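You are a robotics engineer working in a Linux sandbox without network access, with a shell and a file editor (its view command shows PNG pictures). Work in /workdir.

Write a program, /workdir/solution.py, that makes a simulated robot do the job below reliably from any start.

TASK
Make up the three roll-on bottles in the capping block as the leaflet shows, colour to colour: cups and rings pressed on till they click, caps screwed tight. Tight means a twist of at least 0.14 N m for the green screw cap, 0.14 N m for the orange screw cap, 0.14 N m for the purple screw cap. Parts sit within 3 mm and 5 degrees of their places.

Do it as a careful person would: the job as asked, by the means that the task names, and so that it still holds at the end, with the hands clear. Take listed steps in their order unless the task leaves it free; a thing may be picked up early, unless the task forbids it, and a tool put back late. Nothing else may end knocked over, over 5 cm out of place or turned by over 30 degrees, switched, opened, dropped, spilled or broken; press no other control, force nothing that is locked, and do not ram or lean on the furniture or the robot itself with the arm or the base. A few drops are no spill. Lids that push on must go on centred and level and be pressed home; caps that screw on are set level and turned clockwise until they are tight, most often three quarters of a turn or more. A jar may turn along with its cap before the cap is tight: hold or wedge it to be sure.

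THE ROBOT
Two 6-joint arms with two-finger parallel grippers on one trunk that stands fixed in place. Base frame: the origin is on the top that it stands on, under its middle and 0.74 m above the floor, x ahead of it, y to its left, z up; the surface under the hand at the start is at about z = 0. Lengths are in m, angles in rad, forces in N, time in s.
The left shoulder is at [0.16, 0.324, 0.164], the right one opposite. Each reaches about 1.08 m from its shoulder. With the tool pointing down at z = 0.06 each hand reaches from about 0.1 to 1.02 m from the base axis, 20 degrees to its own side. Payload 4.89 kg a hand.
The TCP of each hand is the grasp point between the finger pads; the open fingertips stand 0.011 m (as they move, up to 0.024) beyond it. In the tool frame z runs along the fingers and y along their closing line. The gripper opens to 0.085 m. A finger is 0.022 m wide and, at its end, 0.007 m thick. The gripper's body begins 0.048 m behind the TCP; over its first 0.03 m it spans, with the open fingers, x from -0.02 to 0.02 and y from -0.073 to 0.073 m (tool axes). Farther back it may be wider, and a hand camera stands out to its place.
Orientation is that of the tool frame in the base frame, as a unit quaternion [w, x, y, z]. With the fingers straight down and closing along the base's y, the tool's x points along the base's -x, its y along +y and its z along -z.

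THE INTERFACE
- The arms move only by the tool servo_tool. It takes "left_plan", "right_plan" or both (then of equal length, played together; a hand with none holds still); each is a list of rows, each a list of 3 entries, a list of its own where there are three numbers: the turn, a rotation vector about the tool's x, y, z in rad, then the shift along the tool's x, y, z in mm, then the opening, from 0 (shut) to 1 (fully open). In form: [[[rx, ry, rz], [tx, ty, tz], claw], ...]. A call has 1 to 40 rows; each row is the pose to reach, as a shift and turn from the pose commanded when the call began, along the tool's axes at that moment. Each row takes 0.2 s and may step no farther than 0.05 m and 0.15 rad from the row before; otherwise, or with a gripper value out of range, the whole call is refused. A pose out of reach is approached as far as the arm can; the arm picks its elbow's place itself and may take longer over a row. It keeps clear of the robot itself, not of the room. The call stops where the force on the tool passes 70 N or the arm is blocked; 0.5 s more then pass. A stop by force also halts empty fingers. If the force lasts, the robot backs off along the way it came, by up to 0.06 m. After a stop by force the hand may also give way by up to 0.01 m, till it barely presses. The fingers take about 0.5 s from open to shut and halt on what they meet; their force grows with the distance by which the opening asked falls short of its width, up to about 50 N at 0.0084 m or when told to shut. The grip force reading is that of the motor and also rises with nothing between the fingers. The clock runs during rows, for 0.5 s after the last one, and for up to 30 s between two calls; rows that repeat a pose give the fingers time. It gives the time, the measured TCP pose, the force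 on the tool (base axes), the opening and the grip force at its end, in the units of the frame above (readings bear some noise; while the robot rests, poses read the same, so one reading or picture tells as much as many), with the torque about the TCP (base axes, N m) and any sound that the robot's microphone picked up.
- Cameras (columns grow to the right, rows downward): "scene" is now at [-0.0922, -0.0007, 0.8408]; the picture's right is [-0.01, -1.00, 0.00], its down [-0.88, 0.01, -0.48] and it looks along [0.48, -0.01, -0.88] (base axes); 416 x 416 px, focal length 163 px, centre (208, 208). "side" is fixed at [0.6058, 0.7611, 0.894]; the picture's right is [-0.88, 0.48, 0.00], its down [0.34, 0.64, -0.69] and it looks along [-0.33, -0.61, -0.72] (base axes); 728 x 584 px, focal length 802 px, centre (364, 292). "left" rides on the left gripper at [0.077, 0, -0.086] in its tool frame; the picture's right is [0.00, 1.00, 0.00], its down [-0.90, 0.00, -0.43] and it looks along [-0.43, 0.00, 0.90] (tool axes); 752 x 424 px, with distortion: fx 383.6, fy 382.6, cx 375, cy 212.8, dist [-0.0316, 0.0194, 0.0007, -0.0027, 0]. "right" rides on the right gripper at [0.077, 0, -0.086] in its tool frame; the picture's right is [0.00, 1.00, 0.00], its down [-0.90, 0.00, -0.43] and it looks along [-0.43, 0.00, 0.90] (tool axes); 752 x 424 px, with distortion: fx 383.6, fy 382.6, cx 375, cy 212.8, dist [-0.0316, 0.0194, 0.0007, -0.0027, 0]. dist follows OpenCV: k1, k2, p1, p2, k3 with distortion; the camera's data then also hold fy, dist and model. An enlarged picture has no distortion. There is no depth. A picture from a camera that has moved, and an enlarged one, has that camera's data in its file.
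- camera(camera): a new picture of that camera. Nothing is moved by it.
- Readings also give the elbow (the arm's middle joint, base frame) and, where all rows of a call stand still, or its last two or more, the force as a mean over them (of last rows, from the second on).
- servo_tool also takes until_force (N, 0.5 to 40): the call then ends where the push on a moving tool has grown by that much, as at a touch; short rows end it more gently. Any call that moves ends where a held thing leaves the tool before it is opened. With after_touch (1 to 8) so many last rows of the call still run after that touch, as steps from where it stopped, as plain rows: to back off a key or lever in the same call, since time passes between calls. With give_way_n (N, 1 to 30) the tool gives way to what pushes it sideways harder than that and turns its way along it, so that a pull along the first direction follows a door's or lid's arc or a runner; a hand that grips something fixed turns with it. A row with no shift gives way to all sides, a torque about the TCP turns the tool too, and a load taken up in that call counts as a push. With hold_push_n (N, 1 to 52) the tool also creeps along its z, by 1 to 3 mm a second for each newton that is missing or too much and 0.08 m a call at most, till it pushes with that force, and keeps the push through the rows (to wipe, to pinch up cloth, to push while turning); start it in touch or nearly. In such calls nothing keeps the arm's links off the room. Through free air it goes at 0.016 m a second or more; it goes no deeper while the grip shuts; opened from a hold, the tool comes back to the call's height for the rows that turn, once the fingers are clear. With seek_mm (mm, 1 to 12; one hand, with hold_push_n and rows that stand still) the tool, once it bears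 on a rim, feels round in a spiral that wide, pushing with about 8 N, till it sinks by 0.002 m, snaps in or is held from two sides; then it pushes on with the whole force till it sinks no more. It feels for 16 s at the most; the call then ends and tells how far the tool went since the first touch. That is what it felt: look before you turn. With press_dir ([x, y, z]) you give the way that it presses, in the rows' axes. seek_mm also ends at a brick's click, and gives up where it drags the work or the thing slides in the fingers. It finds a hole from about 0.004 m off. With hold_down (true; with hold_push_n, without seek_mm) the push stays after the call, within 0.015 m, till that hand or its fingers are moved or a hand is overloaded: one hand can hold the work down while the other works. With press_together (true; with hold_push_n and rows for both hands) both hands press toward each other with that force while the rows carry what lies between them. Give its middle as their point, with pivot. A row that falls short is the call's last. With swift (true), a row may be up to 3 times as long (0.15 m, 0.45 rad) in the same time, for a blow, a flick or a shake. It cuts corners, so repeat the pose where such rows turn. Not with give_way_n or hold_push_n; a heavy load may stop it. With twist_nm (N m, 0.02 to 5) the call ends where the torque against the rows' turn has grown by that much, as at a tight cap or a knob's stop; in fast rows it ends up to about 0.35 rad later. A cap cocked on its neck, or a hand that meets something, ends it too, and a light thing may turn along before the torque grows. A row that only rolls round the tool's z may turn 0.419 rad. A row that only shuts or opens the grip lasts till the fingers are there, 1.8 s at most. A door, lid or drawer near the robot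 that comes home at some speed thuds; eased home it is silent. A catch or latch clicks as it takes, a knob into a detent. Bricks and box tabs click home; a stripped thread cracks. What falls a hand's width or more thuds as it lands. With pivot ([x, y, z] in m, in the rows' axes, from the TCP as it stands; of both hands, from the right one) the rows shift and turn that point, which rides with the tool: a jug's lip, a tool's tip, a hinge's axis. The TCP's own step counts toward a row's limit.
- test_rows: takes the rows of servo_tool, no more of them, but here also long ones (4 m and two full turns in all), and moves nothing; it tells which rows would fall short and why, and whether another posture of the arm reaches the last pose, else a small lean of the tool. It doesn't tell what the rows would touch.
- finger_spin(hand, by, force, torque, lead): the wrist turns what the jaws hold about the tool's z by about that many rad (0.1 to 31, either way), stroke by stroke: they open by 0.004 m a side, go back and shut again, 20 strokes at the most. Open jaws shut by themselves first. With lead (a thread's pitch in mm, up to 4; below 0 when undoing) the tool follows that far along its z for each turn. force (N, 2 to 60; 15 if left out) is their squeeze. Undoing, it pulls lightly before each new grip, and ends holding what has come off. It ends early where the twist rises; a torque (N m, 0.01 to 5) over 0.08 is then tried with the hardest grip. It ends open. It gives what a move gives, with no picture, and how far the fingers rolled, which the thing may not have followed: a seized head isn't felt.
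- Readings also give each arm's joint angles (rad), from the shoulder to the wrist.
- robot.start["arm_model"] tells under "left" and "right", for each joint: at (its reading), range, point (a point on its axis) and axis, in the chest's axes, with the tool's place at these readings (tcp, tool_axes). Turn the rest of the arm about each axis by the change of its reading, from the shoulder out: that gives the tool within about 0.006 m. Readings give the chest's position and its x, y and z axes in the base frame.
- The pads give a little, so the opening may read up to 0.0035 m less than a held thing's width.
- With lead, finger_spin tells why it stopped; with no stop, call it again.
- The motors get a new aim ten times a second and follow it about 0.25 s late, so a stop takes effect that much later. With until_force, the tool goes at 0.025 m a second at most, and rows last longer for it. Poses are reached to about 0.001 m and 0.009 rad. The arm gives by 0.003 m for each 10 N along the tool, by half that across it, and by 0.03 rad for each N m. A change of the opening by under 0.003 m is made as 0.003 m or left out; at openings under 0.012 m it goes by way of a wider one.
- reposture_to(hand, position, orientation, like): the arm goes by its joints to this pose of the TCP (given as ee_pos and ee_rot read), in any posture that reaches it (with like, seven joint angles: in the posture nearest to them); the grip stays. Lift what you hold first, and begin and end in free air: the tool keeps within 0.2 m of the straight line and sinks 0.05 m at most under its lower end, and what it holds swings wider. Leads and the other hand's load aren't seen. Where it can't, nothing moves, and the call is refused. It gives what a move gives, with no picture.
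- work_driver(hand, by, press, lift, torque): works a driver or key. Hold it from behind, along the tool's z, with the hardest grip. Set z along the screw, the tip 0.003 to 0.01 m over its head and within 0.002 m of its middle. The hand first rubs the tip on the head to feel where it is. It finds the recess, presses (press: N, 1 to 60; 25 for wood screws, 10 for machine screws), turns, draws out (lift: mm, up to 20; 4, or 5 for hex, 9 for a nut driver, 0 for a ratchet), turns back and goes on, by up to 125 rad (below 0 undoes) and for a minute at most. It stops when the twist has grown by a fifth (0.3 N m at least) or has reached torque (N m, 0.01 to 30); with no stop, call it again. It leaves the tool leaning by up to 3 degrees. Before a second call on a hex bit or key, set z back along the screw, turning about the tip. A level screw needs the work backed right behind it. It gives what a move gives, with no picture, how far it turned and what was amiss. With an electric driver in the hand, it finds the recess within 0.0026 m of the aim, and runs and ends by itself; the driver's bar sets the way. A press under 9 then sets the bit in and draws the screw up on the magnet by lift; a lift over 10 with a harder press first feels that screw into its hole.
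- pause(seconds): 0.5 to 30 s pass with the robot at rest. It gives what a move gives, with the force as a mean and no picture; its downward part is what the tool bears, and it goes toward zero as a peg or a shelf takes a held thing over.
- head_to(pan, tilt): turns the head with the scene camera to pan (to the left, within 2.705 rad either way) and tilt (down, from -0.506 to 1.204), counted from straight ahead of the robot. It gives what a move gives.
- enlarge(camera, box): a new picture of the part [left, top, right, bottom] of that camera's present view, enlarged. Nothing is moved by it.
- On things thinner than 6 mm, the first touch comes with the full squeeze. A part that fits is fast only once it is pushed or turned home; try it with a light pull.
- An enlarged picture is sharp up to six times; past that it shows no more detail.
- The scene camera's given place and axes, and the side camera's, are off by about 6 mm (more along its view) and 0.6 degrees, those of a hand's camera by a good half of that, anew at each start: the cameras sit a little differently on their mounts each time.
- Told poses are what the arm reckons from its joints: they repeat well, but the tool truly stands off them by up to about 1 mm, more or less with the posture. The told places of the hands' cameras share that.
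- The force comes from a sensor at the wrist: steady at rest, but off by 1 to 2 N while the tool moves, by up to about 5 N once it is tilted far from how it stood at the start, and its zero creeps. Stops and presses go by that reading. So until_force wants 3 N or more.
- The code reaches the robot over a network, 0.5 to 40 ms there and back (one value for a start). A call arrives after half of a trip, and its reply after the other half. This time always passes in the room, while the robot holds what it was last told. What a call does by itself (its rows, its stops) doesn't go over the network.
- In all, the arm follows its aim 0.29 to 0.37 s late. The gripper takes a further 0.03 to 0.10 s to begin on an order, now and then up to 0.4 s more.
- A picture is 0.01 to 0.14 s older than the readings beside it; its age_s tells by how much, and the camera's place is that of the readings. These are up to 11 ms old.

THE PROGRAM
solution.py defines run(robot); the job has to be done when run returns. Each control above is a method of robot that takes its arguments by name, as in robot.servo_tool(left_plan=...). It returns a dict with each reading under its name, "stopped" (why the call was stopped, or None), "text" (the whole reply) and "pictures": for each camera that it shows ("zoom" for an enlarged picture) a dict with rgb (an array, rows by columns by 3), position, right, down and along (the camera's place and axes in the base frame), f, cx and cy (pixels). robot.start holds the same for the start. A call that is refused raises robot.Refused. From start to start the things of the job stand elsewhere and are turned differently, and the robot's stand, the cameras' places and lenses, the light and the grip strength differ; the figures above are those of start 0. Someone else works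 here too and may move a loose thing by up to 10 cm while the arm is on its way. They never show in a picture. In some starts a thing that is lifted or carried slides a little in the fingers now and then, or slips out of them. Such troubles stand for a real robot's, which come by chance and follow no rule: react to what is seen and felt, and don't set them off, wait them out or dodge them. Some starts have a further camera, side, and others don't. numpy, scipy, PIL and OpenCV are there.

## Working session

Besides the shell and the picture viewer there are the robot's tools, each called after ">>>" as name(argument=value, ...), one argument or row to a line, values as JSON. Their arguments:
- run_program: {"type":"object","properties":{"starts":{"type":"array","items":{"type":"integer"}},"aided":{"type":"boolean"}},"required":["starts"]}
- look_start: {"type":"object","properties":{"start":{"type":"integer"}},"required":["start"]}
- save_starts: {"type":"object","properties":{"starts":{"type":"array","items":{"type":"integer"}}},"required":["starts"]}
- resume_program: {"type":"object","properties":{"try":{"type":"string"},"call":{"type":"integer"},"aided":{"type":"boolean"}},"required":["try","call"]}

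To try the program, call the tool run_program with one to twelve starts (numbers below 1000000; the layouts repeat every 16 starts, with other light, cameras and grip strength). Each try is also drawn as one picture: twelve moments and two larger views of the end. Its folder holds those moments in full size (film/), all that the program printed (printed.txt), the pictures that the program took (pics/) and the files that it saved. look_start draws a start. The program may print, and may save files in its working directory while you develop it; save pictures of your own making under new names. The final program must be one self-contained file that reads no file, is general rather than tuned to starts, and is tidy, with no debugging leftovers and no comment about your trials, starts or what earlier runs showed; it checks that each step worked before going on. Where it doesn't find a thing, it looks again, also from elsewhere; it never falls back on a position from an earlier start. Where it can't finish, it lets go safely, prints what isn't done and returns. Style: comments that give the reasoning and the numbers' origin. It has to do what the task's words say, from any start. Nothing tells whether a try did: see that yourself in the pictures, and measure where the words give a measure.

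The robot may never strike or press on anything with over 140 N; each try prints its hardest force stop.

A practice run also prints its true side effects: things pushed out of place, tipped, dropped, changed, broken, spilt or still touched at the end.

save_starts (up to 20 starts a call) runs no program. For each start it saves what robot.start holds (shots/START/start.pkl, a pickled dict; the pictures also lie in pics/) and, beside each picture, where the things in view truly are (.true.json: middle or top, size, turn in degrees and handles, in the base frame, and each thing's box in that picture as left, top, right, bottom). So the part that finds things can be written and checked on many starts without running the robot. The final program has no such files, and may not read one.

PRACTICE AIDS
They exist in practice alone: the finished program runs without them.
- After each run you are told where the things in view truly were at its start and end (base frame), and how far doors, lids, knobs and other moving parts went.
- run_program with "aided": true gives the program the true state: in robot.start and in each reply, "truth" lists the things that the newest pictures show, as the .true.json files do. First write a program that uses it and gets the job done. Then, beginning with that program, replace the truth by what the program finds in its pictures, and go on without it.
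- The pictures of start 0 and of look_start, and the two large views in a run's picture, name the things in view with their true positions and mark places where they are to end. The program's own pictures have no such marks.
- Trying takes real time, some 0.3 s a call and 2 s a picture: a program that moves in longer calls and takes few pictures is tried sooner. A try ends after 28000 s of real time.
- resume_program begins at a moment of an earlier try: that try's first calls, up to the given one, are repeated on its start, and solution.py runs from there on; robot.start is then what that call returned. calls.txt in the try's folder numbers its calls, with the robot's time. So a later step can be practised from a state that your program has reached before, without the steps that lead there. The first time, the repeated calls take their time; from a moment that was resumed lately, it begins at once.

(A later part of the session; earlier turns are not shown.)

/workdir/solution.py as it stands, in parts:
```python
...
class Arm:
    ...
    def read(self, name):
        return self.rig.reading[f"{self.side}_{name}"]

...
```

```bash
cd /workdir && sed -n 1260,1640p solution.py
```

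```text
    def measure(self, arm, thing, sideways):
        """A loose part's pose from a close look; forgets the part if it isn't there."""
        tilt = 3 * (thing.pose.tilt() % np.pi > DEG)
        doubt = slack(sideways, sideways, 0.3, tilt, tilt, 4 * (thing.facing is not None))
        self.bench.forget(thing)
        view, others = arm.look_at([thing]), self.bench.solids()
        pose, agree = find(view, [thing.solid], doubt + slack(z=2.0), others)
        thing = thing._replace(pose=pose)
        # It rests on the bench, a mat, the block or, if it is a ball, the collar that it came on.
        levels = np.array([0, MAT, BLOCK.height] + [MAT + 4.5 * MM] * (thing.kind == "ball"))
        misses = np.abs(levels - thing.corners[:, 2].min())
        if misses.min() < 4 * MM:
            pose, agree = fit(view, [thing.resting(view, levels[misses.argmin()]).solid], doubt, others)
            thing = thing._replace(pose=pose)
        if agree < 0.4 or view.cover(*thing.solid, thing.colour, others)[1] < 0.75:
            raise Trouble("it isn't where it was")
        self.bench.loose.append(thing)
        return thing

    # ---- picking up and setting down

    def choose_grasp(self, arm, thing):
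        """The plainest turn of the tool that is in reach and keeps clear; if it can, one to turn a fallen part over."""
        if thing.facing is None:
            headings = np.arange(-11, 12) * 15 * DEG
        else:
            headings = wrapped(thing.facing + np.array([0, np.pi]))
        ways = [(0.2 * abs(heading) + 3 * lean, posture(heading, lean))
                for heading, lean in product(headings, np.arange(0, 46, 5) * DEG)]
        if thing.fallen:
            lying = thing.pose.tilt() < 155 * DEG
            ways += [(0.2 * abs(heading) - 2, posture(heading, TUMBLE)) for heading in headings[:1 if lying else None]]
        posts, tools = pillars(self.bench.solids(thing)), [grasp(thing, R) for _, R in ways]
        posts = posts[np.linalg.norm(posts[:, :2] - thing.middle[:2], axis=1) < 0.35]
        return self.cheapest(arm, [(cost + self.crowding(arm, tool, width_of(thing, R) + GAP, posts), [tool])
                                   for (cost, R), tool in zip(ways, tools)]).R

    def take(self, arm, thing):
        """Grips a loose part and lifts it a little.  It is seen anew on the way and between the open fingers."""
        R = self.choose_grasp(arm, thing)
        width = width_of(thing, R)
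        arm.claw = width + GAP
        self.travel(arm, grasp(thing, R).along(-HOVER))
        self.bench.take_in(arm.look(), arm.look_at)
        if not any(other is thing for other in self.bench.loose):
            raise Trouble("it has been moved")
        thing = self.measure(arm, thing, 2.5)
        if thing.facing is not None:
            R = yaw(wrapped(2 * (thing.facing - heading_of(arm.aim))) / 2) @ R
        tool = grasp(thing, R)
        arm.go(tool.along(-0.045))
        arm.reach(tool)
        thing = self.measure(arm, thing, 1.2)
        if np.linalg.norm(grasp(thing, R).p - arm.pose.p) > 1.5 * MM:
            arm.reach(grasp(thing, R))
        arm.grip(width - SQUEEZE)
        self.bench.forget(thing)
        # The pads set the part square to the closing line, and midway between them.
        pose = arm.pose.inverse() @ thing.pose
        pose = Pose(pose.p, turn(np.cross(pose.R[:, 2], unit(pose.R[:, 2] * [1, 0, 1]))) @ pose.R)
        self.held = thing._replace(pose=Pose(pose.p * [1, 0, 1], pose.R), sure=not thing.fallen)
        self.check_grip(arm)
        # High enough that, if it slipped out on the way, the fingertips would pass over it and not knock it down.
        lift = SHAPES[thing.kind].height - KINDS[thing.kind].tip + 4 * MM
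        arm.go(arm.aim.shifted(max(lift, 0.02) * UP), step=7 * MM)

    def holding(self, arm):
        return self.held is not None and arm.read("opening") > arm.claw + 0.5 * SQUEEZE

    def check_grip(self, arm):
        if not self.holding(arm):
            raise Trouble("it isn't in the fingers")

    def set_down(self, arm, lean):
        """Sets the held part on the bare bench in front of the block; if it will lie, so that it can be turned over.

        A leaning hand has most room midway between the arms, with its wrist ahead and a little toward the other arm.
        """
        posts, choices = pillars(self.bench.solids()), []
        opening = arm.claw + SQUEEZE + GAP
        for ahead, aside, heading in product((-0.135, -0.17), (-0.07, -0.035, 0, 0.035, 0.07), range(-180, 180, 15)):
            tool, spot = Pose(np.zeros(3), posture(heading * DEG, lean)), self.bench.centre + [ahead, aside, 0]
            part = self.held._replace(pose=tool @ self.held.pose)
            shift = spot - [*part.middle[:2], part.corners[:, 2].min()]
            tools, part = [tool.shifted(shift)], part._replace(pose=part.pose.shifted(shift))
            if part.fallen:
                tools.append(grasp(part, posture(heading * DEG if part.facing is None else part.facing, TUMBLE)))
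            cost = 10 * (abs(spot[1]) - ahead) + abs(wrapped(heading_of(tools[-1]) + arm.sign * 30 * DEG))
            cost += 20 * (lacking(part.corners, posts, 0.02) > 0)
            choices.append((cost + sum(self.crowding(arm, tool, opening, posts) for tool in tools), tools))
        self.travel(arm, self.cheapest(arm, choices).shifted(0.025 * UP))
        self.check_grip(arm)
        self.release(arm, 0.04)

    def release(self, arm, depth):
        """Lowers the held part till it rests on something, and lets go of it."""
        arm.feel(arm.aim.shifted(-depth * UP), 5)
        if self.holding(arm):
            self.bench.loose.append(self.held._replace(pose=arm.pose @ self.held.pose, sure=self.held.kind == "ball"))
        self.held = None
        arm.grip(arm.claw + SQUEEZE + GAP)
        arm.go(arm.aim.along(-0.05), step=0.01)

    def pick(self, kind, colour):
        """Finds the part and takes it upright.  A fallen one is first stood up, by a quarter turn at a time."""
        for _ in range(12):
            self.search(lambda: self.bench.matching(kind, colour))
            thing = self.bench.matching(kind, colour)
            if not thing:
                raise Lost("it isn't to be seen")
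            aside = thing.middle[1] - self.bench.centre[1]
            arm = self.arm if abs(aside) < 0.1 else self.left if aside > 0 else self.right
            self.take_turn(arm)
            if not thing.sure:
                self.examine(arm, thing)
                continue
            self.take(arm, thing)
            if not thing.fallen:
                return
            lean = lean_in(arm.aim)
            self.set_down(arm, lean - min(thing.pose.tilt(), np.pi / 2) if lean > TUMBLE - 3 * DEG else lean)
        raise Trouble("it can't be stood up")

    # ---- putting in place

    def seating(self, colour, height):
        """The tool's pose at which the held part's foot is that high over the bottle's, on its axis."""
        # A round part goes on at any turn and a bottle at two: take the one that has the camera on the robot's side.
        by = -heading_of(self.held.pose.inverse())
        by = np.pi * round(by / np.pi) if self.held.kind == "bottle" else by - self.bench.bottle(colour).heading()
        return self.bench.bottle(colour) @ standing(0, 0, height, by) @ self.held.pose.inverse()

    def see_stack(self, view, colour, others):
        """Corrects the pose of a bottle with all that is on it, or that of the block if the pocket is empty."""
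        bench = self.bench
        others = bench.solids(colour=colour) + others
        if bench.fitted[colour]:
            solids = [thing.solid for thing in bench.stack(colour)]
            pose, agree = find(view, solids, slack(1.5, 1.5, 0.2, 0, 0, 3), others)
            if agree > 0.3:
                bench.seats[colour] = bench.block.inverse() @ pose
        else:
            pose, agree = find(view, [(BLOCK, bench.block)], slack(1.5, 1.5, 0.2, about_z=1), others)
            if agree > 0.3:
                bench.block = pose
        return agree > 0.3

    def see_held(self, arm, view):
        """Corrects the held part's pose: between flat pads it can slide along them and swing about the closing line."""
        tool, shape, others = arm.pose, SHAPES[self.held.kind], self.bench.solids()

        def seen(pose, slide):
            swing = 0 if self.held.kind == "ball" else max(2 * slide, 3)
            return find(view, [(shape, pose)], slack(slide, 0.4, slide, 0.5, swing, 1), others, tool.R)

        gripped = tool @ self.held.pose
        near = seen(gripped, 1)
        far = seen(max(seen(gripped, 4), seen(gripped.shifted(-SLIDE * UP), 4), key=attrgetter("agree")).pose, 2)
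        pose, agree = far if far.agree > near.agree + 0.05 else near
        if agree < 0.35:
            raise Trouble("it doesn't sit in the fingers as it should")
        self.held = self.held._replace(pose=tool.inverse() @ pose)

    def set_in(self, arm, colour):
        """Brings the held part over its place, sees both in one picture, and lowers it in by feel."""
        bench, name = self.bench, self.held.kind
        kind = KINDS[name]
        hover = self.seating(colour, kind.rim).along(-HOVER + 0.01)
        self.travel(arm, *(self.lane(arm, hover) if name == "bottle" else []), hover)
        self.check_grip(arm)
        part = self.held._replace(pose=arm.pose @ self.held.pose)
        view = arm.look_at([part, *bench.stack(colour)]) if bench.fitted[colour] else arm.look()
        self.see_held(arm, view)
        if not self.see_stack(view, colour, [(SHAPES[name], arm.pose @ self.held.pose)]):
            raise Trouble("the bottle's place doesn't look as it should")
        arm.go(self.seating(colour, kind.rim + 0.015), step=0.015)
        arm.feel(self.seating(colour, kind.seat - 4 * MM), 5)

        def height():
            return bench.bottle(colour).into(arm.pose.out(self.held.pose.p))[2]

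        self.check_grip(arm)
        if height() > kind.sunk:
            arm.play([arm.aim] * 2, hold_push_n=8, seek_mm=3, press_dir=(-UP @ arm.aim.R).tolist())
        if height() > kind.sunk:
            raise Trouble("it doesn't go in")
        self.held = None
        bench.seat(name, colour)
        arm.grip(kind.width + 0.01)
        arm.go(arm.aim.shifted(0.03 * UP), step=0.01)

    def over(self, colour, height, opening, heading=0.0):
        """The upright tool's pose at which its fingertips are that high over the bottle's foot, on its axis."""
        return Pose(self.bench.bottle(colour).along(height + tip_depth(opening)).p, posture(heading))

    def inspect(self, arm, colour):
        """A close look at a bottle.  Gives how far its top part stands above its seat; None if it isn't on properly."""
        bench = self.bench
        top = bench.stack(colour)[-1]
        self.travel(arm, self.over(colour, KINDS[top.kind].seat + SHAPES[top.kind].height + 0.03, arm.claw))
        view = arm.look_at(bench.stack(colour))
        if not self.see_stack(view, colour, []):
            return None
        *below, top = bench.stack(colour)
        others, tilt = bench.solids(colour=colour) + [thing.solid for thing in below], 2 * (top.kind != "ball")
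        pose, agree = find(view, [top.solid], slack(0.25, 0.25, 2, tilt, tilt), others)
        if agree < 0.4 or pose.tilt() > 6 * DEG or view.cover(top.solid[0], pose, top.colour, others)[1] < 0.7:
            return None
        return bench.bottle(colour).into(pose.p)[2] - KINDS[top.kind].seat

    def in_place(self, arm, kind, colour):
        """Whether the part sits on its bottle."""
        self.bench.seat(kind, colour)
        if self.inspect(arm, colour) is None:
            del self.bench.fitted[colour][kind]
        return kind in self.bench.fitted[colour]

    def press(self, arm, name, colour):
        """Presses a cup or ring home with both fingertips, till it clicks."""
        kind = KINDS[name]
        top = kind.seat + SHAPES[name].height
        if self.rig.clicks == self.clicks:
            arm.claw = kind.press
            arm.go(self.over(colour, top + 0.01, kind.press), step=0.01)
            arm.feel(self.over(colour, top - 0.02, kind.press), 36)
            if self.rig.clicks == self.clicks:
                arm.play([arm.aim] * 20, hold_push_n=50)
            # As the fingertips leave the part, the call may end as if a held thing had left them.
            if not arm.move(self.over(colour, top + 0.03, kind.press), step=0.01):
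                arm.go(self.over(colour, top + 0.03, kind.press), step=0.01)
        if self.rig.clicks == self.clicks:
            raise Trouble("it doesn't click")
        self.bench.fitted[colour][name] = kind.seat

    def take_cap(self, arm, colour, heading):
        """Grips the cap on its bottle; gives the torque that read before."""
        kind = KINDS["cap"]
        arm.claw = kind.width + 0.012
        tool = self.over(colour, self.bench.fitted[colour]["cap"] + 0.02, kind.width, heading)
        arm.go(tool.shifted(max(0.0, arm.aim.p[2] - tool.p[2]) * UP), tool)
        zero = arm.read("ft_torque")[2]
        arm.grip(kind.width - SQUEEZE)
        return zero

    def stroke(self, arm, colour):
        """One clockwise stroke of the wrist on the cap; tells whether it came tight."""
        zero = self.take_cap(arm, colour, arm.bearing(arm.aim) + arm.ROLL)
        start, tight = arm.pose.p[2], False
        # The light push starts the thread and follows it down; the stroke leaves 0.9 rad for the steps after it.
        rolls = np.arange(0.24, 2 * arm.ROLL - 0.8, 0.24)
        if not arm.play([arm.aim @ standing(0, 0, 0, roll) for roll in rolls], hold_push_n=4, twist_nm=0.14):
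            # That stop takes the twist off, so it is read in small steps that end with the twist still on.
            for _ in range(18):
                arm.go(arm.aim @ standing(0, 0, 0, 0.045))
                tight = arm.read("ft_torque")[2] - zero >= TIGHT
                if tight:
                    break
        fitted = self.bench.fitted[colour]
        fitted["cap"] = max(fitted["cap"] + arm.pose.p[2] - start, KINDS["cap"].seat)
        arm.grip(KINDS["cap"].width + 0.012)
        return tight

    def screw(self, arm, colour):
        """Screws the cap tight, which takes the bottle along as far as its pocket lets it, and squares the bottle."""
        if not any(self.stroke(arm, colour) for _ in range(6)):
            raise Trouble("it doesn't come tight")
        seats, expected = self.bench.seats, -BLOCK.PLAY
        for _ in range(4):
            seats[colour] = standing(*seats[colour].p, expected)
            proud = self.inspect(arm, colour)
            if proud is None or proud > 2 * MM:
                raise Trouble("it jams before it is down")
            off, expected = seats[colour].heading(), 0.0
            if abs(off) < 2 * DEG:
                return
            # Within its play the bottle turns freely, so turning it back by the cap doesn't loosen that.
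            self.take_cap(arm, colour, 0.0)
            arm.go(arm.aim @ standing(0, 0, 0, off))
            arm.grip(KINDS["cap"].width + 0.012)
        raise Trouble("the bottle doesn't stand square")

    # ---- the steps and their mishaps

    def fell_in_place(self, kind, colour):
        """After a trouble: whether the part is on its bottle after all, unless it has been seen elsewhere."""
        thing = self.bench.matching(kind, colour)
        if thing and kind != "ball":
            if flat(thing.middle - self.bench.pocket(colour).p) > 0.05:
                return False
            self.bench.forget(thing)
        return self.in_place(self.arm, kind, colour)

    def fit_part(self, kind, colour, again):
        threaded = self.bench.fitted[colour].get("cap", np.inf) < KINDS["cap"].seat + 5 * MM
        if not threaded and not (again and not self.held and self.fell_in_place(kind, colour)):
            if not self.held:
                self.pick(kind, colour)
            self.set_in(self.arm, colour)
            if not self.in_place(self.arm, kind, colour):
                raise Trouble("it doesn't sit as it should")
        if KINDS[kind].press:
            self.press(self.arm, kind, colour)
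        elif kind == "cap":
            self.screw(self.arm, colour)

    def regroup(self, keep):
        """After a trouble: backs off and looks what lies under the hand.  `keep` a held part, or set it down."""
        arm = self.arm
        if not self.holding(arm):
            if self.held:
                self.rig.call("pause", seconds=2)   # what has fallen comes to rest
            self.held = None
            arm.grip(max(arm.claw, arm.read("opening") + 0.01))
        arm.move(arm.aim.shifted(np.clip(0.25 - arm.aim.p[2], 0, 0.05) * UP))
        view = arm.look()
        self.bench.follow_block(view)
        if not self.held:
            self.bench.take_in(view, arm.look_at)
        elif not (keep and self.held.sure):
            self.set_down(arm, lean_in(arm.aim))

    def step(self, kind, colour):
        """Fits one part, with up to seven tries.  A part that twice doesn't go in is set down and gripped anew."""
        self.clicks, self.blocked = self.rig.clicks, []
        for attempt in range(7):
            try:
                if attempt:
                    self.regroup(keep=attempt % 2)
                self.fit_part(kind, colour, again=attempt > 0)
                return True
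            except Trouble as trouble:
                print(f"{colour} {kind}: {trouble}")
                if isinstance(trouble, Lost):
                    break
                if isinstance(trouble, Blocked) and self.chosen:
                    self.blocked.append(self.chosen)
        self.let_go()
        return False

    def let_go(self):
        try:
            self.regroup(keep=False)
        except Trouble:
            if self.held:
                self.release(self.arm, self.arm.aim.p[2])

    def in_order(self, kind, colours):
        """Bottles from the near end of their row, so that none passes over another; the rest from the far pocket."""
        bench = self.bench
        if kind == "bottle":
            far = {thing.colour: flat(thing.middle - bench.block.p) for thing in bench.loose if thing.kind == kind}
            return sorted(colours, key=lambda colour: far.get(colour, np.inf))
        return sorted(colours, key=bench.slots.get, reverse=kind in ("ring", "cap"))

    def do(self, left_to_do):
        """Takes the leaflet's steps in turn, each for all bottles that have got that far."""
        self.prepare()
        for kind in KINDS:
            for colour in self.in_order(kind, [colour for colour in COLOURS if left_to_do[colour][0] == kind]):
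                if self.step(kind, colour):
                    left_to_do[colour].remove(kind)

    def stand_clear(self):
        for arm in (self.left, self.right):
            arm.move(arm.aim.shifted(max(0.0, 0.3 - arm.aim.p[2]) * UP))


def run(robot):
    job, left_to_do = Job(robot), {colour: list(KINDS) for colour in COLOURS}
    for action in (lambda: job.do(left_to_do), job.stand_clear):
        try:
            action()
        except Trouble as trouble:
            print("Stopped:", trouble)
    for colour, kinds in left_to_do.items():
        print(f"{colour}: " + ("not done: " + ", ".join(kinds) if kinds else "done"))
```

```bash
cd /workdir && cp solution.py keep/final_a.py && python3 -m pyflakes solution.py 2>/dev/null; python3 -c "import ast;ast.parse(open('solution.py').read())" && grep -n "open(\|imwrite\|truth\|pickle" solution.py; ls
```

```text
dev
keep
pics
runs
shots
solution.py
start0
view
```

>>> run_program(
  starts=[200,201,202,203,204,205,206,207,208,209,210,211],
)

```text
start 200: the program ran to its end; ended at 787 s after 386 calls; force stops 0; side effects: none; picture: runs/028_start200/film.png
truly, at the start (base frame, m): green roll-on bottle middle [0.392, 0.257, 0.048], turned -73.0 degrees; roller ball middle [0.21, 0.313, 0.022], turned -171.0 degrees; orange roll-on bottle middle [0.405, 0.173, 0.048], turned -92.0 degrees; roller ball middle [0.224, 0.229, 0.022], turned -171.0 degrees; purple roll-on bottle middle [0.378, 0.341, 0.048], turned -77.0 degrees; roller ball middle [0.238, 0.146, 0.022], turned -171.0 degrees; green ball cup middle [0.322, 0.159, 0.018], turned -81.0 degrees; green snap ring middle [0.283, -0.42, 0.014], turned -91.0 degrees; green screw cap middle [0.394, -0.336, 0.03], turned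 -91.0 degrees; orange ball cup middle [0.294, 0.327, 0.018], turned -81.0 degrees; orange snap ring middle [0.285, -0.25, 0.014], turned -91.0 degrees; orange screw cap middle [0.393, -0.421, 0.03], turned -91.0 degrees; purple ball cup middle [0.308, 0.243, 0.018], turned -81.0 degrees; purple snap ring middle [0.284, -0.335, 0.014], turned -91.0 degrees; purple screw cap middle [0.395, -0.251, 0.03], turned -91.0 degrees; capping block middle [0.345, -0.05, 0.018], turned -90.0 degrees
truly, at the end (base frame, m): green roll-on bottle middle [0.345, 0.028, 0.054], turned -90.0 degrees; roller ball middle [0.345, 0.028, 0.105], turned -84.0 degrees; orange roll-on bottle middle [0.345, -0.051, 0.054], turned -90.0 degrees; roller ball middle [0.345, -0.051, 0.105], turned -163.0 degrees; purple roll-on bottle middle [0.345, -0.129, 0.054], turned -90.0 degrees; roller ball middle [0.345, -0.129, 0.105], turned 176.0 degrees; green ball cup middle [0.345, 0.028, 0.095], turned -81.0 degrees; green snap ring middle [0.345, 0.028, 0.105], turned -166.0 degrees; green screw cap middle [0.345, 0.028, 0.102], turned -149.0 degrees; orange ball cup middle [0.345, -0.051, 0.095], turned -81.0 degrees; orange snap ring middle [0.345, -0.051, 0.105], turned -93.0 degrees; orange screw cap middle [0.345, -0.051, 0.102], turned -163.0 degrees; purple ball cup middle [0.345, -0.129, 0.095], turned -80.0 degrees; purple screw cap middle [0.345, -0.129, 0.102], turned -87.0 degrees; capping block middle [0.345, -0.05, 0.018], turned -90.0 degrees; parts board middle [0.344, -0.336, 0.004], turned -91.0 degrees
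green: done
orange: done
purple: done

start 201: the program ran to its end; ended at 863 s after 418 calls; force stops 0; side effects: none; picture: runs/028_start201/film.png
truly, at the start (base frame, m): green roll-on bottle middle [0.391, 0.295, 0.048], turned -68.0 degrees; roller ball middle [0.206, 0.336, 0.022], turned -166.0 degrees; orange roll-on bottle middle [0.412, 0.213, 0.048], turned -87.0 degrees; roller ball middle [0.227, 0.253, 0.022], turned -166.0 degrees; purple roll-on bottle middle [0.37, 0.378, 0.048], turned -72.0 degrees; roller ball middle [0.248, 0.171, 0.022], turned -166.0 degrees; green ball cup middle [0.33, 0.192, 0.018], turned -76.0 degrees; green snap ring middle [0.302, -0.428, 0.014], turned -94.0 degrees; green screw cap middle [0.418, -0.35, 0.03], turned -94.0 degrees; orange ball cup middle [0.288, 0.357, 0.018], turned -76.0 degrees; orange snap ring middle [0.314, -0.258, 0.014], turned -94.0 degrees; orange screw cap middle [0.412, -0.435, 0.03], turned -94.0 degrees; purple ball cup middle [0.309, 0.274, 0.018], turned -76.0 degrees; purple snap ring middle [0.308, -0.343, 0.014], turned -94.0 degrees; purple screw cap middle [0.423, -0.265, 0.03], turned -94.0 degrees; leaflet middle [0.608, 0.035, 0.133], turned -88.0 degrees
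truly, at the end (base frame, m): green roll-on bottle middle [0.345, 0.027, 0.054], turned -90.0 degrees; roller ball middle [0.345, 0.027, 0.105], turned -141.0 degrees; orange roll-on bottle middle [0.346, -0.051, 0.054], turned -90.0 degrees; roller ball middle [0.346, -0.051, 0.105], turned -167.0 degrees; purple roll-on bottle middle [0.345, -0.129, 0.054], turned -90.0 degrees; roller ball middle [0.345, -0.129, 0.105], turned -140.0 degrees; green ball cup middle [0.345, 0.027, 0.095], turned -76.0 degrees; green snap ring middle [0.345, 0.027, 0.105], turned 176.0 degrees; green screw cap middle [0.345, 0.027, 0.102], turned -151.0 degrees; orange ball cup middle [0.346, -0.051, 0.095], turned -76.0 degrees; orange snap ring middle [0.346, -0.051, 0.105], turned -95.0 degrees; orange screw cap middle [0.346, -0.051, 0.102], turned -167.0 degrees; purple ball cup middle [0.345, -0.129, 0.095], turned -76.0 degrees; purple snap ring middle [0.345, -0.129, 0.105], turned 168.0 degrees; purple screw cap middle [0.345, -0.129, 0.102], turned -89.0 degrees; capping block middle [0.345, -0.05, 0.018], turned -90.0 degrees
purple bottle: it has slipped out of the fingers
green: done
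orange: done
purple: done

start 202: the program ran to its end; ended at 781 s after 379 calls; force stops 0; side effects: none; picture: runs/028_start202/film.png
truly, at the start (base frame, m): green roll-on bottle middle [0.442, 0.172, 0.048], turned -85.0 degrees; roller ball middle [0.277, 0.266, 0.022], turned 177.0 degrees; orange roll-on bottle middle [0.438, 0.087, 0.048], turned -104.0 degrees; roller ball middle [0.273, 0.181, 0.022], turned 177.0 degrees; purple roll-on bottle middle [0.447, 0.257, 0.048], turned -89.0 degrees; roller ball middle [0.268, 0.096, 0.022], turned 177.0 degrees; green ball cup middle [0.353, 0.092, 0.018], turned -93.0 degrees; green snap ring middle [0.28, -0.468, 0.014], turned -87.0 degrees; green screw cap middle [0.385, -0.377, 0.03], turned -87.0 degrees; orange ball cup middle [0.362, 0.261, 0.018], turned -93.0 degrees; orange snap ring middle [0.27, -0.299, 0.014], turned -87.0 degrees; orange screw cap middle [0.39, -0.462, 0.03], turned -87.0 degrees; purple ball cup middle [0.357, 0.176, 0.018], turned -93.0 degrees; purple snap ring middle [0.275, -0.383, 0.014], turned -87.0 degrees; purple screw cap middle [0.38, -0.293, 0.03], turned -87.0 degrees; leaflet middle [0.609, 0.004, 0.133], turned -88.0 degrees
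truly, at the end (base frame, m): green roll-on bottle middle [0.345, -0.023, 0.054], turned -90.0 degrees; roller ball middle [0.345, -0.023, 0.105], turned -160.0 degrees; orange roll-on bottle middle [0.345, -0.1, 0.054], turned -90.0 degrees; roller ball middle [0.345, -0.1, 0.105], turned 155.0 degrees; purple roll-on bottle middle [0.345, -0.179, 0.054], turned -90.0 degrees; roller ball middle [0.345, -0.179, 0.105], turned 156.0 degrees; green ball cup middle [0.345, -0.023, 0.095], turned -93.0 degrees; green snap ring middle [0.345, -0.023, 0.105], turned -163.0 degrees; green screw cap middle [0.345, -0.023, 0.102], turned -142.0 degrees; orange ball cup middle [0.345, -0.1, 0.095], turned -94.0 degrees; orange snap ring middle [0.345, -0.1, 0.105], turned -88.0 degrees; orange screw cap middle [0.345, -0.1, 0.102], turned -159.0 degrees; purple ball cup middle [0.345, -0.179, 0.095], turned -93.0 degrees; purple snap ring middle [0.345, -0.179, 0.105], turned -132.0 degrees; purple screw cap middle [0.345, -0.179, 0.102], turned -86.0 degrees; capping block middle [0.345, -0.1, 0.018], turned -90.0 degrees
green: done
orange: done
purple: done

start 203: the program ran to its end; ended at 833 s after 403 calls; force stops 0; side effects: none; picture: runs/028_start203/film.png
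truly, at the start (base frame, m): green roll-on bottle middle [0.423, 0.285, 0.048], turned -73.0 degrees; roller ball middle [0.241, 0.342, 0.022], turned -171.0 degrees; orange roll-on bottle middle [0.436, 0.201, 0.048], turned -92.0 degrees; roller ball middle [0.255, 0.258, 0.022], turned -171.0 degrees; purple roll-on bottle middle [0.409, 0.369, 0.048], turned -77.0 degrees; roller ball middle [0.268, 0.174, 0.022], turned -171.0 degrees; green ball cup middle [0.352, 0.188, 0.018], turned -81.0 degrees; green snap ring middle [0.291, -0.41, 0.014], turned -91.0 degrees; green screw cap middle [0.402, -0.326, 0.03], turned -91.0 degrees; orange ball cup middle [0.325, 0.356, 0.018], turned -81.0 degrees; orange snap ring middle [0.293, -0.24, 0.014], turned -91.0 degrees; orange screw cap middle [0.401, -0.411, 0.03], turned -91.0 degrees; purple ball cup middle [0.339, 0.272, 0.018], turned -81.0 degrees; purple snap ring middle [0.292, -0.325, 0.014], turned -91.0 degrees; purple screw cap middle [0.403, -0.241, 0.03], turned -91.0 degrees; leaflet middle [0.608, 0.02, 0.133], turned -88.0 degrees
truly, at the end (base frame, m): green roll-on bottle middle [0.345, 0.028, 0.054], turned -90.0 degrees; roller ball middle [0.345, 0.028, 0.105], turned -103.0 degrees; orange roll-on bottle middle [0.345, -0.05, 0.054], turned -90.0 degrees; roller ball middle [0.345, -0.05, 0.105], turned -170.0 degrees; purple roll-on bottle middle [0.345, -0.129, 0.054], turned -90.0 degrees; roller ball middle [0.345, -0.129, 0.105], turned -150.0 degrees; green ball cup middle [0.345, 0.028, 0.095], turned -80.0 degrees; green snap ring middle [0.345, 0.028, 0.105], turned -167.0 degrees; green screw cap middle [0.345, 0.028, 0.102], turned -166.0 degrees; orange ball cup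 middle [0.345, -0.05, 0.095], turned -81.0 degrees; orange snap ring middle [0.345, -0.05, 0.105], turned -90.0 degrees; orange screw cap middle [0.345, -0.05, 0.102], turned 180.0 degrees; purple ball cup middle [0.345, -0.129, 0.095], turned -80.0 degrees; purple snap ring middle [0.345, -0.129, 0.105], turned -149.0 degrees; purple screw cap middle [0.345, -0.129, 0.102], turned -86.0 degrees; capping block middle [0.345, -0.05, 0.018], turned -90.0 degrees
orange cup: it isn't where it was
green: done
orange: done
purple: done

start 204: the program ran to its end; ended at 811 s after 390 calls; force stops 0; side effects: none; picture: runs/028_start204/film.png
truly, at the start (base frame, m): green roll-on bottle middle [0.422, 0.271, 0.048], turned -85.0 degrees; roller ball middle [0.257, 0.364, 0.022], turned 177.0 degrees; orange roll-on bottle middle [0.418, 0.186, 0.048], turned -104.0 degrees; roller ball middle [0.253, 0.28, 0.022], turned 177.0 degrees; purple roll-on bottle middle [0.427, 0.356, 0.048], turned -89.0 degrees; roller ball middle [0.248, 0.195, 0.022], turned 177.0 degrees; green ball cup middle [0.333, 0.19, 0.018], turned -93.0 degrees; green snap ring middle [0.36, -0.437, 0.014], turned -86.0 degrees; green screw cap middle [0.463, -0.344, 0.03], turned -86.0 degrees; orange ball cup middle [0.342, 0.36, 0.018], turned -93.0 degrees; orange snap ring middle [0.347, -0.267, 0.014], turned -86.0 degrees; orange screw cap middle [0.469, -0.428, 0.03], turned -86.0 degrees; purple ball cup middle [0.338, 0.275, 0.018], turned -93.0 degrees; purple snap ring middle [0.353, -0.352, 0.014], turned -86.0 degrees; purple screw cap middle [0.457, -0.259, 0.03], turned -86.0 degrees; leaflet middle [0.608, 0.032, 0.133], turned -91.0 degrees
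truly, at the end (base frame, m): green roll-on bottle middle [0.345, 0.027, 0.054], turned -90.0 degrees; roller ball middle [0.345, 0.027, 0.105], turned -151.0 degrees; orange roll-on bottle middle [0.345, -0.049, 0.054], turned -90.0 degrees; purple roll-on bottle middle [0.344, -0.128, 0.054], turned -90.0 degrees; roller ball middle [0.344, -0.128, 0.105], turned -136.0 degrees; green ball cup middle [0.345, 0.027, 0.095], turned -93.0 degrees; green snap ring middle [0.345, 0.027, 0.105], turned -161.0 degrees; green screw cap middle [0.345, 0.027, 0.102], turned -176.0 degrees; orange ball cup middle [0.345, -0.049, 0.095], turned -93.0 degrees; orange snap ring middle [0.345, -0.049, 0.105], turned -85.0 degrees; orange screw cap middle [0.345, -0.049, 0.102], turned -175.0 degrees; purple ball cup middle [0.344, -0.128, 0.095], turned -94.0 degrees; purple snap ring middle [0.344, -0.128, 0.105], turned -147.0 degrees; purple screw cap middle [0.344, -0.128, 0.102], turned -86.0 degrees; capping block middle [0.345, -0.05, 0.018], turned -90.0 degrees; leaflet middle [0.608, 0.032, 0.133], turned -91.0 degrees
green: done
orange: done
purple: done

start 205: the program ran to its end; ended at 805 s after 380 calls; force stops 0; side effects: none; picture: runs/028_start205/film.png
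truly, at the start (base frame, m): green roll-on bottle middle [0.439, 0.244, 0.048], turned -89.0 degrees; roller ball middle [0.28, 0.348, 0.022], turned 173.0 degrees; orange roll-on bottle middle [0.429, 0.16, 0.048], turned -108.0 degrees; roller ball middle [0.27, 0.264, 0.022], turned 173.0 degrees; purple roll-on bottle middle [0.449, 0.329, 0.048], turned -93.0 degrees; roller ball middle [0.26, 0.179, 0.022], turned 173.0 degrees; green ball cup middle [0.345, 0.169, 0.018], turned -97.0 degrees; green snap ring middle [0.336, -0.437, 0.014], turned -86.0 degrees; green screw cap middle [0.44, -0.344, 0.03], turned -86.0 degrees; orange ball cup middle [0.364, 0.338, 0.018], turned -97.0 degrees; orange snap ring middle [0.324, -0.267, 0.014], turned -86.0 degrees; orange screw cap middle [0.446, -0.429, 0.03], turned -86.0 degrees; purple ball cup middle [0.354, 0.254, 0.018], turned -97.0 degrees; purple snap ring middle [0.33, -0.352, 0.014], turned -86.0 degrees; purple screw cap middle [0.433, -0.259, 0.03], turned -86.0 degrees; parts board middle [0.39, -0.348, 0.004], turned -86.0 degrees
truly, at the end (base frame, m): green roll-on bottle middle [0.345, 0.027, 0.054], turned -90.0 degrees; roller ball middle [0.345, 0.027, 0.105], turned -177.0 degrees; orange roll-on bottle middle [0.345, -0.05, 0.054], turned -90.0 degrees; roller ball middle [0.345, -0.05, 0.105], turned 157.0 degrees; purple roll-on bottle middle [0.345, -0.129, 0.054], turned -90.0 degrees; roller ball middle [0.345, -0.129, 0.105], turned -176.0 degrees; green ball cup middle [0.345, 0.027, 0.095], turned -98.0 degrees; green screw cap middle [0.345, 0.027, 0.102], turned -175.0 degrees; orange ball cup middle [0.345, -0.05, 0.095], turned -97.0 degrees; orange snap ring middle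 [0.345, -0.05, 0.105], turned -86.0 degrees; orange screw cap middle [0.345, -0.05, 0.102], turned -173.0 degrees; purple ball cup middle [0.345, -0.129, 0.095], turned -97.0 degrees; purple screw cap middle [0.345, -0.129, 0.102], turned -85.0 degrees; capping block middle [0.345, -0.05, 0.018], turned -90.0 degrees; leaflet middle [0.61, 0.025, 0.133], turned -90.0 degrees; parts board middle [0.39, -0.348, 0.004], turned -86.0 degrees
green: done
orange: done
purple: done

start 206: the program ran to its end; ended at 831 s after 392 calls; force stops 0; side effects: none; picture: runs/028_start206/film.png
truly, at the start (base frame, m): green roll-on bottle middle [0.437, 0.249, 0.048], turned -76.0 degrees; roller ball middle [0.259, 0.318, 0.022], turned -174.0 degrees; orange roll-on bottle middle [0.445, 0.165, 0.048], turned -95.0 degrees; roller ball middle [0.267, 0.233, 0.022], turned -174.0 degrees; purple roll-on bottle middle [0.428, 0.334, 0.048], turned -80.0 degrees; roller ball middle [0.276, 0.148, 0.022], turned -174.0 degrees; green ball cup middle [0.36, 0.157, 0.018], turned -84.0 degrees; green snap ring middle [0.345, -0.426, 0.014], turned -90.0 degrees; green screw cap middle [0.455, -0.342, 0.03], turned -90.0 degrees; orange ball cup middle [0.344, 0.326, 0.018], turned -84.0 degrees; orange snap ring middle [0.346, -0.256, 0.014], turned -90.0 degrees; orange screw cap middle [0.455, -0.427, 0.03], turned -90.0 degrees; purple ball cup middle [0.352, 0.241, 0.018], turned -84.0 degrees; purple snap ring middle [0.345, -0.341, 0.014], turned -90.0 degrees; purple screw cap middle [0.456, -0.257, 0.03], turned -90.0 degrees; capping block middle [0.345, -0.05, 0.018], turned -90.0 degrees
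truly, at the end (base frame, m): green roll-on bottle middle [0.345, 0.027, 0.054], turned -90.0 degrees; roller ball middle [0.345, 0.027, 0.105], turned -166.0 degrees; orange roll-on bottle middle [0.345, -0.051, 0.054], turned -90.0 degrees; roller ball middle [0.345, -0.051, 0.105], turned -172.0 degrees; purple roll-on bottle middle [0.346, -0.129, 0.054], turned -90.0 degrees; roller ball middle [0.346, -0.129, 0.105], turned -171.0 degrees; green ball cup middle [0.345, 0.027, 0.095], turned -84.0 degrees; green snap ring middle [0.345, 0.027, 0.105], turned -166.0 degrees; green screw cap middle [0.345, 0.027, 0.102], turned -147.0 degrees; orange ball cup middle [0.345, -0.051, 0.095], turned -20.0 degrees; orange snap ring middle [0.345, -0.051, 0.105], turned -97.0 degrees; orange screw cap middle [0.345, -0.051, 0.102], turned -165.0 degrees; purple ball cup middle [0.346, -0.129, 0.095], turned -82.0 degrees; purple snap ring middle [0.346, -0.129, 0.105], turned -151.0 degrees; purple screw cap middle [0.346, -0.129, 0.102], turned -89.0 degrees; capping block middle [0.345, -0.05, 0.018], turned -90.0 degrees
orange cup: it isn't where it was
green: done
orange: done
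purple: done

start 207: the program ran to its end; ended at 810 s after 389 calls; force stops 0; side effects: none; picture: runs/028_start207/film.png
truly, at the start (base frame, m): green roll-on bottle middle [0.425, 0.267, 0.048], turned -76.0 degrees; roller ball middle [0.246, 0.333, 0.022], turned -174.0 degrees; orange roll-on bottle middle [0.434, 0.183, 0.048], turned -95.0 degrees; roller ball middle [0.256, 0.249, 0.022], turned -174.0 degrees; purple roll-on bottle middle [0.415, 0.352, 0.048], turned -80.0 degrees; roller ball middle [0.265, 0.164, 0.022], turned -174.0 degrees; green ball cup middle [0.35, 0.173, 0.018], turned -84.0 degrees; green snap ring middle [0.286, -0.426, 0.014], turned -93.0 degrees; green screw cap middle [0.4, -0.347, 0.03], turned -93.0 degrees; orange ball cup middle [0.331, 0.342, 0.018], turned -84.0 degrees; orange snap ring middle [0.295, -0.256, 0.014], turned -93.0 degrees; orange screw cap middle [0.395, -0.432, 0.03], turned -93.0 degrees; purple ball cup middle [0.34, 0.258, 0.018], turned -84.0 degrees; purple snap ring middle [0.29, -0.341, 0.014], turned -93.0 degrees; purple screw cap middle [0.405, -0.262, 0.03], turned -93.0 degrees; capping block middle [0.345, -0.05, 0.018], turned -90.0 degrees
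truly, at the end (base frame, m): green roll-on bottle middle [0.345, 0.028, 0.054], turned -90.0 degrees; roller ball middle [0.345, 0.028, 0.105], turned 177.0 degrees; orange roll-on bottle middle [0.345, -0.049, 0.054], turned -90.0 degrees; roller ball middle [0.345, -0.049, 0.105], turned -175.0 degrees; purple roll-on bottle middle [0.345, -0.128, 0.054], turned -90.0 degrees; roller ball middle [0.345, -0.128, 0.105], turned -177.0 degrees; green ball cup middle [0.345, 0.028, 0.095], turned -84.0 degrees; green snap ring middle [0.345, 0.028, 0.105], turned -169.0 degrees; green screw cap middle [0.345, 0.028, 0.102], turned -152.0 degrees; orange ball cup middle [0.345, -0.049, 0.095], turned -85.0 degrees; orange snap ring middle [0.345, -0.049, 0.105], turned -93.0 degrees; orange screw cap middle [0.345, -0.049, 0.102], turned -168.0 degrees; purple ball cup middle [0.345, -0.128, 0.095], turned -84.0 degrees; purple snap ring middle [0.345, -0.128, 0.105], turned 176.0 degrees; purple screw cap middle [0.345, -0.128, 0.102], turned -87.0 degrees; capping block middle [0.345, -0.05, 0.018], turned -90.0 degrees
green: done
orange: done
purple: done

start 208: the program ran to its end; ended at 819 s after 388 calls; force stops 0; side effects: none; picture: runs/028_start208/film.png
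truly, at the start (base frame, m): green roll-on bottle middle [0.419, 0.235, 0.048], turned -92.0 degrees; roller ball middle [0.266, 0.348, 0.022], turned 170.0 degrees; orange roll-on bottle middle [0.405, 0.152, 0.048], turned -111.0 degrees; roller ball middle [0.252, 0.264, 0.022], turned 170.0 degrees; purple roll-on bottle middle [0.434, 0.319, 0.048], turned -96.0 degrees; roller ball middle [0.237, 0.181, 0.022], turned 170.0 degrees; green ball cup middle [0.321, 0.166, 0.018], turned -100.0 degrees; green snap ring middle [0.309, -0.415, 0.014], turned -88.0 degrees; green screw cap middle [0.416, -0.327, 0.03], turned -88.0 degrees; orange ball cup middle [0.35, 0.334, 0.018], turned -100.0 degrees; orange snap ring middle [0.303, -0.245, 0.014], turned -88.0 degrees; orange screw cap middle [0.418, -0.412, 0.03], turned -88.0 degrees; purple ball cup middle [0.336, 0.25, 0.018], turned -100.0 degrees; purple snap ring middle [0.306, -0.33, 0.014], turned -88.0 degrees; purple screw cap middle [0.413, -0.242, 0.03], turned -88.0 degrees; leaflet middle [0.607, 0.042, 0.133], turned -91.0 degrees
truly, at the end (base frame, m): green roll-on bottle middle [0.345, 0.028, 0.054], turned -90.0 degrees; roller ball middle [0.345, 0.028, 0.105], turned -158.0 degrees; orange roll-on bottle middle [0.345, -0.05, 0.054], turned -90.0 degrees; roller ball middle [0.345, -0.05, 0.105], turned -178.0 degrees; purple roll-on bottle middle [0.345, -0.128, 0.054], turned -90.0 degrees; roller ball middle [0.345, -0.128, 0.105], turned -180.0 degrees; green ball cup middle [0.345, 0.028, 0.095], turned -100.0 degrees; green snap ring middle [0.345, 0.028, 0.105], turned -167.0 degrees; green screw cap middle [0.345, 0.028, 0.102], turned -146.0 degrees; orange ball cup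 middle [0.345, -0.05, 0.095], turned -101.0 degrees; orange snap ring middle [0.345, -0.05, 0.105], turned -80.0 degrees; orange screw cap middle [0.345, -0.05, 0.102], turned -162.0 degrees; purple ball cup middle [0.345, -0.128, 0.095], turned -100.0 degrees; purple snap ring middle [0.345, -0.128, 0.105], turned -178.0 degrees; purple screw cap middle [0.345, -0.128, 0.102], turned -83.0 degrees; capping block middle [0.345, -0.05, 0.018], turned -90.0 degrees
orange cup: it has been moved
green: done
orange: done
purple: done

start 209: the program ran to its end; ended at 814 s after 400 calls; force stops 0; side effects: none; picture: runs/028_start209/film.png
truly, at the start (base frame, m): green roll-on bottle middle [0.391, 0.284, 0.048], turned -69.0 degrees; roller ball middle [0.206, 0.328, 0.022], turned -167.0 degrees; orange roll-on bottle middle [0.41, 0.201, 0.048], turned -88.0 degrees; roller ball middle [0.226, 0.245, 0.022], turned -167.0 degrees; purple roll-on bottle middle [0.372, 0.367, 0.048], turned -73.0 degrees; roller ball middle [0.245, 0.163, 0.022], turned -167.0 degrees; green ball cup middle [0.327, 0.182, 0.018], turned -77.0 degrees; green snap ring middle [0.302, -0.433, 0.014], turned -89.0 degrees; green screw cap middle [0.411, -0.347, 0.03], turned -89.0 degrees; orange ball cup middle [0.289, 0.347, 0.018], turned -77.0 degrees; orange snap ring middle [0.3, -0.263, 0.014], turned -89.0 degrees; orange screw cap middle [0.412, -0.432, 0.03], turned -89.0 degrees; purple ball cup middle [0.308, 0.265, 0.018], turned -77.0 degrees; purple snap ring middle [0.301, -0.348, 0.014], turned -89.0 degrees; purple screw cap middle [0.41, -0.262, 0.03], turned -89.0 degrees; leaflet middle [0.605, 0.095, 0.133], turned -93.0 degrees
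truly, at the end (base frame, m): green roll-on bottle middle [0.345, 0.028, 0.054], turned -90.0 degrees; roller ball middle [0.345, 0.028, 0.105], turned -148.0 degrees; orange roll-on bottle middle [0.345, -0.05, 0.054], turned -89.0 degrees; purple roll-on bottle middle [0.345, -0.129, 0.054], turned -90.0 degrees; roller ball middle [0.345, -0.129, 0.105], turned -159.0 degrees; green ball cup middle [0.345, 0.028, 0.095], turned -77.0 degrees; green snap ring middle [0.345, 0.028, 0.105], turned -166.0 degrees; green screw cap middle [0.345, 0.028, 0.102], turned -149.0 degrees; orange ball cup middle [0.345, -0.05, 0.095], turned -77.0 degrees; orange snap ring middle [0.345, -0.05, 0.105], turned -88.0 degrees; orange screw cap middle [0.345, -0.05, 0.102], turned -161.0 degrees; purple ball cup middle [0.345, -0.129, 0.095], turned -78.0 degrees; purple snap ring middle [0.345, -0.129, 0.105], turned -149.0 degrees; purple screw cap middle [0.345, -0.129, 0.102], turned -88.0 degrees; capping block middle [0.345, -0.05, 0.018], turned -90.0 degrees; parts board middle [0.361, -0.348, 0.004], turned -89.0 degrees
green: done
orange: done
purple: done

start 210: the program ran to its end; ended at 832 s after 393 calls; force stops 0; side effects: none; picture: runs/028_start210/film.png
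truly, at the start (base frame, m): green roll-on bottle middle [0.395, 0.224, 0.048], turned -84.0 degrees; roller ball middle [0.228, 0.314, 0.022], turned 178.0 degrees; orange roll-on bottle middle [0.393, 0.139, 0.048], turned -103.0 degrees; roller ball middle [0.225, 0.229, 0.022], turned 178.0 degrees; purple roll-on bottle middle [0.398, 0.309, 0.048], turned -88.0 degrees; roller ball middle [0.223, 0.144, 0.022], turned 178.0 degrees; green ball cup middle [0.308, 0.142, 0.018], turned -92.0 degrees; green snap ring middle [0.354, -0.435, 0.014], turned -88.0 degrees; green screw cap middle [0.46, -0.346, 0.03], turned -88.0 degrees; orange ball cup middle [0.313, 0.312, 0.018], turned -92.0 degrees; orange snap ring middle [0.347, -0.265, 0.014], turned -88.0 degrees; orange screw cap middle [0.464, -0.431, 0.03], turned -88.0 degrees; purple ball cup middle [0.31, 0.227, 0.018], turned -92.0 degrees; purple snap ring middle [0.351, -0.35, 0.014], turned -88.0 degrees; purple screw cap middle [0.457, -0.261, 0.03], turned -88.0 degrees; leaflet middle [0.589, 0.017, 0.133], turned -89.0 degrees
truly, at the end (base frame, m): green roll-on bottle middle [0.345, 0.028, 0.054], turned -90.0 degrees; roller ball middle [0.345, 0.028, 0.105], turned -145.0 degrees; orange roll-on bottle middle [0.345, -0.05, 0.054], turned -90.0 degrees; purple roll-on bottle middle [0.345, -0.128, 0.054], turned -90.0 degrees; green ball cup middle [0.345, 0.028, 0.095], turned -91.0 degrees; green snap ring middle [0.345, 0.028, 0.105], turned -161.0 degrees; green screw cap middle [0.345, 0.028, 0.102], turned -142.0 degrees; orange ball cup middle [0.345, -0.05, 0.095], turned -92.0 degrees; orange snap ring middle [0.345, -0.05, 0.105], turned -88.0 degrees; orange screw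 cap middle [0.345, -0.05, 0.102], turned -157.0 degrees; purple ball cup middle [0.345, -0.128, 0.095], turned -92.0 degrees; purple snap ring middle [0.345, -0.128, 0.105], turned -152.0 degrees; purple screw cap middle [0.345, -0.128, 0.102], turned -94.0 degrees; capping block middle [0.345, -0.05, 0.018], turned -90.0 degrees; leaflet middle [0.589, 0.017, 0.133], turned -89.0 degrees; parts board middle [0.411, -0.348, 0.004], turned -88.0 degrees
green: done
orange: done
purple: done

start 211: the program ran to its end; ended at 821 s after 394 calls; force stops 0; side effects: none; picture: runs/028_start211/film.png
truly, at the start (base frame, m): green roll-on bottle middle [0.413, 0.321, 0.048], turned -82.0 degrees; roller ball middle [0.243, 0.407, 0.022], turned 180.0 degrees; orange roll-on bottle middle [0.412, 0.236, 0.048], turned -101.0 degrees; roller ball middle [0.243, 0.322, 0.022], turned 180.0 degrees; purple roll-on bottle middle [0.413, 0.406, 0.048], turned -86.0 degrees; roller ball middle [0.243, 0.237, 0.022], turned 180.0 degrees; green ball cup middle [0.328, 0.237, 0.018], turned -90.0 degrees; green snap ring middle [0.281, -0.398, 0.014], turned -82.0 degrees; green screw cap middle [0.378, -0.299, 0.03], turned -82.0 degrees; orange ball cup middle [0.328, 0.407, 0.018], turned -90.0 degrees; orange snap ring middle [0.257, -0.23, 0.014], turned -82.0 degrees; orange screw cap middle [0.39, -0.383, 0.03], turned -82.0 degrees; purple ball cup middle [0.328, 0.322, 0.018], turned -90.0 degrees; purple snap ring middle [0.269, -0.314, 0.014], turned -82.0 degrees; purple screw cap middle [0.366, -0.214, 0.03], turned -82.0 degrees; leaflet middle [0.586, 0.203, 0.133], turned -94.0 degrees
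truly, at the end (base frame, m): green roll-on bottle middle [0.345, 0.077, 0.054], turned -90.0 degrees; roller ball middle [0.344, 0.077, 0.105], turned 177.0 degrees; orange roll-on bottle middle [0.345, 0.0, 0.054], turned -90.0 degrees; roller ball middle [0.345, 0.0, 0.105], turned -150.0 degrees; purple roll-on bottle middle [0.345, -0.079, 0.054], turned -90.0 degrees; roller ball middle [0.345, -0.079, 0.105], turned 179.0 degrees; green ball cup middle [0.344, 0.077, 0.095], turned -90.0 degrees; green snap ring middle [0.344, 0.077, 0.105], turned -157.0 degrees; green screw cap middle [0.344, 0.077, 0.102], turned -142.0 degrees; orange ball cup middle [0.345, 0.0, 0.095], turned -91.0 degrees; orange snap ring middle [0.345, 0.0, 0.105], turned -81.0 degrees; orange screw cap middle [0.345, 0.0, 0.102], turned -156.0 degrees; purple ball cup middle [0.345, -0.079, 0.095], turned -91.0 degrees; purple snap ring middle [0.345, -0.079, 0.105], turned -158.0 degrees; purple screw cap middle [0.345, -0.079, 0.102], turned -82.0 degrees; capping block middle [0.345, 0.0, 0.018], turned -90.0 degrees
green: done
orange: done
purple: done
```

```bash
cd /workdir && ls runs/028_start205 runs/028_start205/film && ls runs/028_start205/pics | wc -l && ls runs/028_start205/pics | tail -30 && head -5 runs/028_start205/calls.txt | cut -c1-400 && tail -50 runs/028_start205/calls.txt | cut -c1-300; cat dev/caps.py
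```

```text
runs/028_start205:
calls.txt
film
film.png
pics
printed.txt
solution.py

runs/028_start205/film:
00_0s.png
01_30s.png
02_72s.png
03_99s.png
04_145s.png
05_185s.png
06_261s.png
07_326s.png
08_456s.png
09_567s.png
10_744s.png
11_805s.png
196
339_zoom.json
339_zoom.png
342_right.json
342_right.png
343_zoom.json
343_zoom.png
346_zoom.json
346_zoom.png
350_zoom.json
350_zoom.png
357_zoom.json
357_zoom.png
376_zoom.json
376_zoom.png
382_zoom.json
382_zoom.png
386_right.json
386_right.png
387_zoom.json
387_zoom.png
390_zoom.json
390_zoom.png
394_zoom.json
394_zoom.png
400_zoom.json
400_zoom.png
422_zoom.json
422_zoom.png
428_zoom.json
428_zoom.png
1 4.7 s servo_tool
2 4.8 s camera
3 8.3 s servo_tool
4 8.4 s camera
5 11.6 s servo_tool
331 695.8 s servo_tool
332 697.2 s servo_tool
333 698.7 s servo_tool
334 700.7 s servo_tool
335 700.7 s enlarge
336 706.3 s test_rows
337 709.8 s servo_tool
338 709.8 s camera
339 709.9 s enlarge
340 711.5 s servo_tool
341 714.5 s servo_tool
342 714.5 s enlarge
343 716.6 s servo_tool
344 718.7 s servo_tool
345 721.8 s servo_tool
346 721.8 s enlarge
347 725.5 s servo_tool
348 730.0 s servo_tool
349 731.5 s servo_tool
350 733.3 s servo_tool
351 735.0 s servo_tool
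352 735.0 s enlarge
353 742.9 s servo_tool
354 744.5 s servo_tool
355 749.1 s servo_tool
356 750.6 s servo_tool
357 758.8 s servo_tool
358 760.5 s servo_tool
359 765.1 s servo_tool
360 766.5 s servo_tool
361 774.8 s servo_tool
362 776.2 s servo_tool
363 779.6 s servo_tool
364 780.8 s servo_tool
365 782.0 s servo_tool
366 783.3 s servo_tool
367 784.5 s servo_tool
368 785.8 s servo_tool
369 787.0 s servo_tool
370 788.5 s servo_tool
371 790.5 s servo_tool
372 790.6 s enlarge
373 793.8 s servo_tool
374 795.2 s servo_tool
375 796.7 s servo_tool
376 798.1 s servo_tool
377 800.2 s servo_tool
378 800.2 s enlarge
379 803.1 s servo_tool
380 805.0 s servo_tool
import sys,glob,re
for d in sorted(glob.glob(f'/workdir/runs/{int(sys.argv[1]):03d}_start*'),key=lambda d:int(d.split('start')[1])):
    L=open(d+'/log.txt').read().split('\n'); out=[]; c=None
    for l in L:
        s=l.strip()
        if m:=re.match(r'screw\(\w+, (\w+)',s): c=m[1]; out.append(f'| {c[0]}'); tz=[]; y={}
        elif s.startswith('fit_part('): c=None
        elif c and s.startswith('#') and ' Tz=' in s: tz.append(float(re.search(r'Tz=(\S+)',s)[1]))
        elif c and s.startswith('stroke -> True'): out.append(f'T{max(tz):.2f}')
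        elif c and (m:=re.search(rf'truth {c} (roll-on bottle|screw cap) \[.*?, .*?, (.*?)\] yaw (\S+)',s)):
            y[m[1]]=float(m[3])
            if len(y)==2: out.append(f"b{y['roll-on bottle']:.0f} rel{(y['screw cap']-y['roll-on bottle']+180)%360-180:.0f}"); y={}
    print(d.split('_')[-1],' '.join(out))
```

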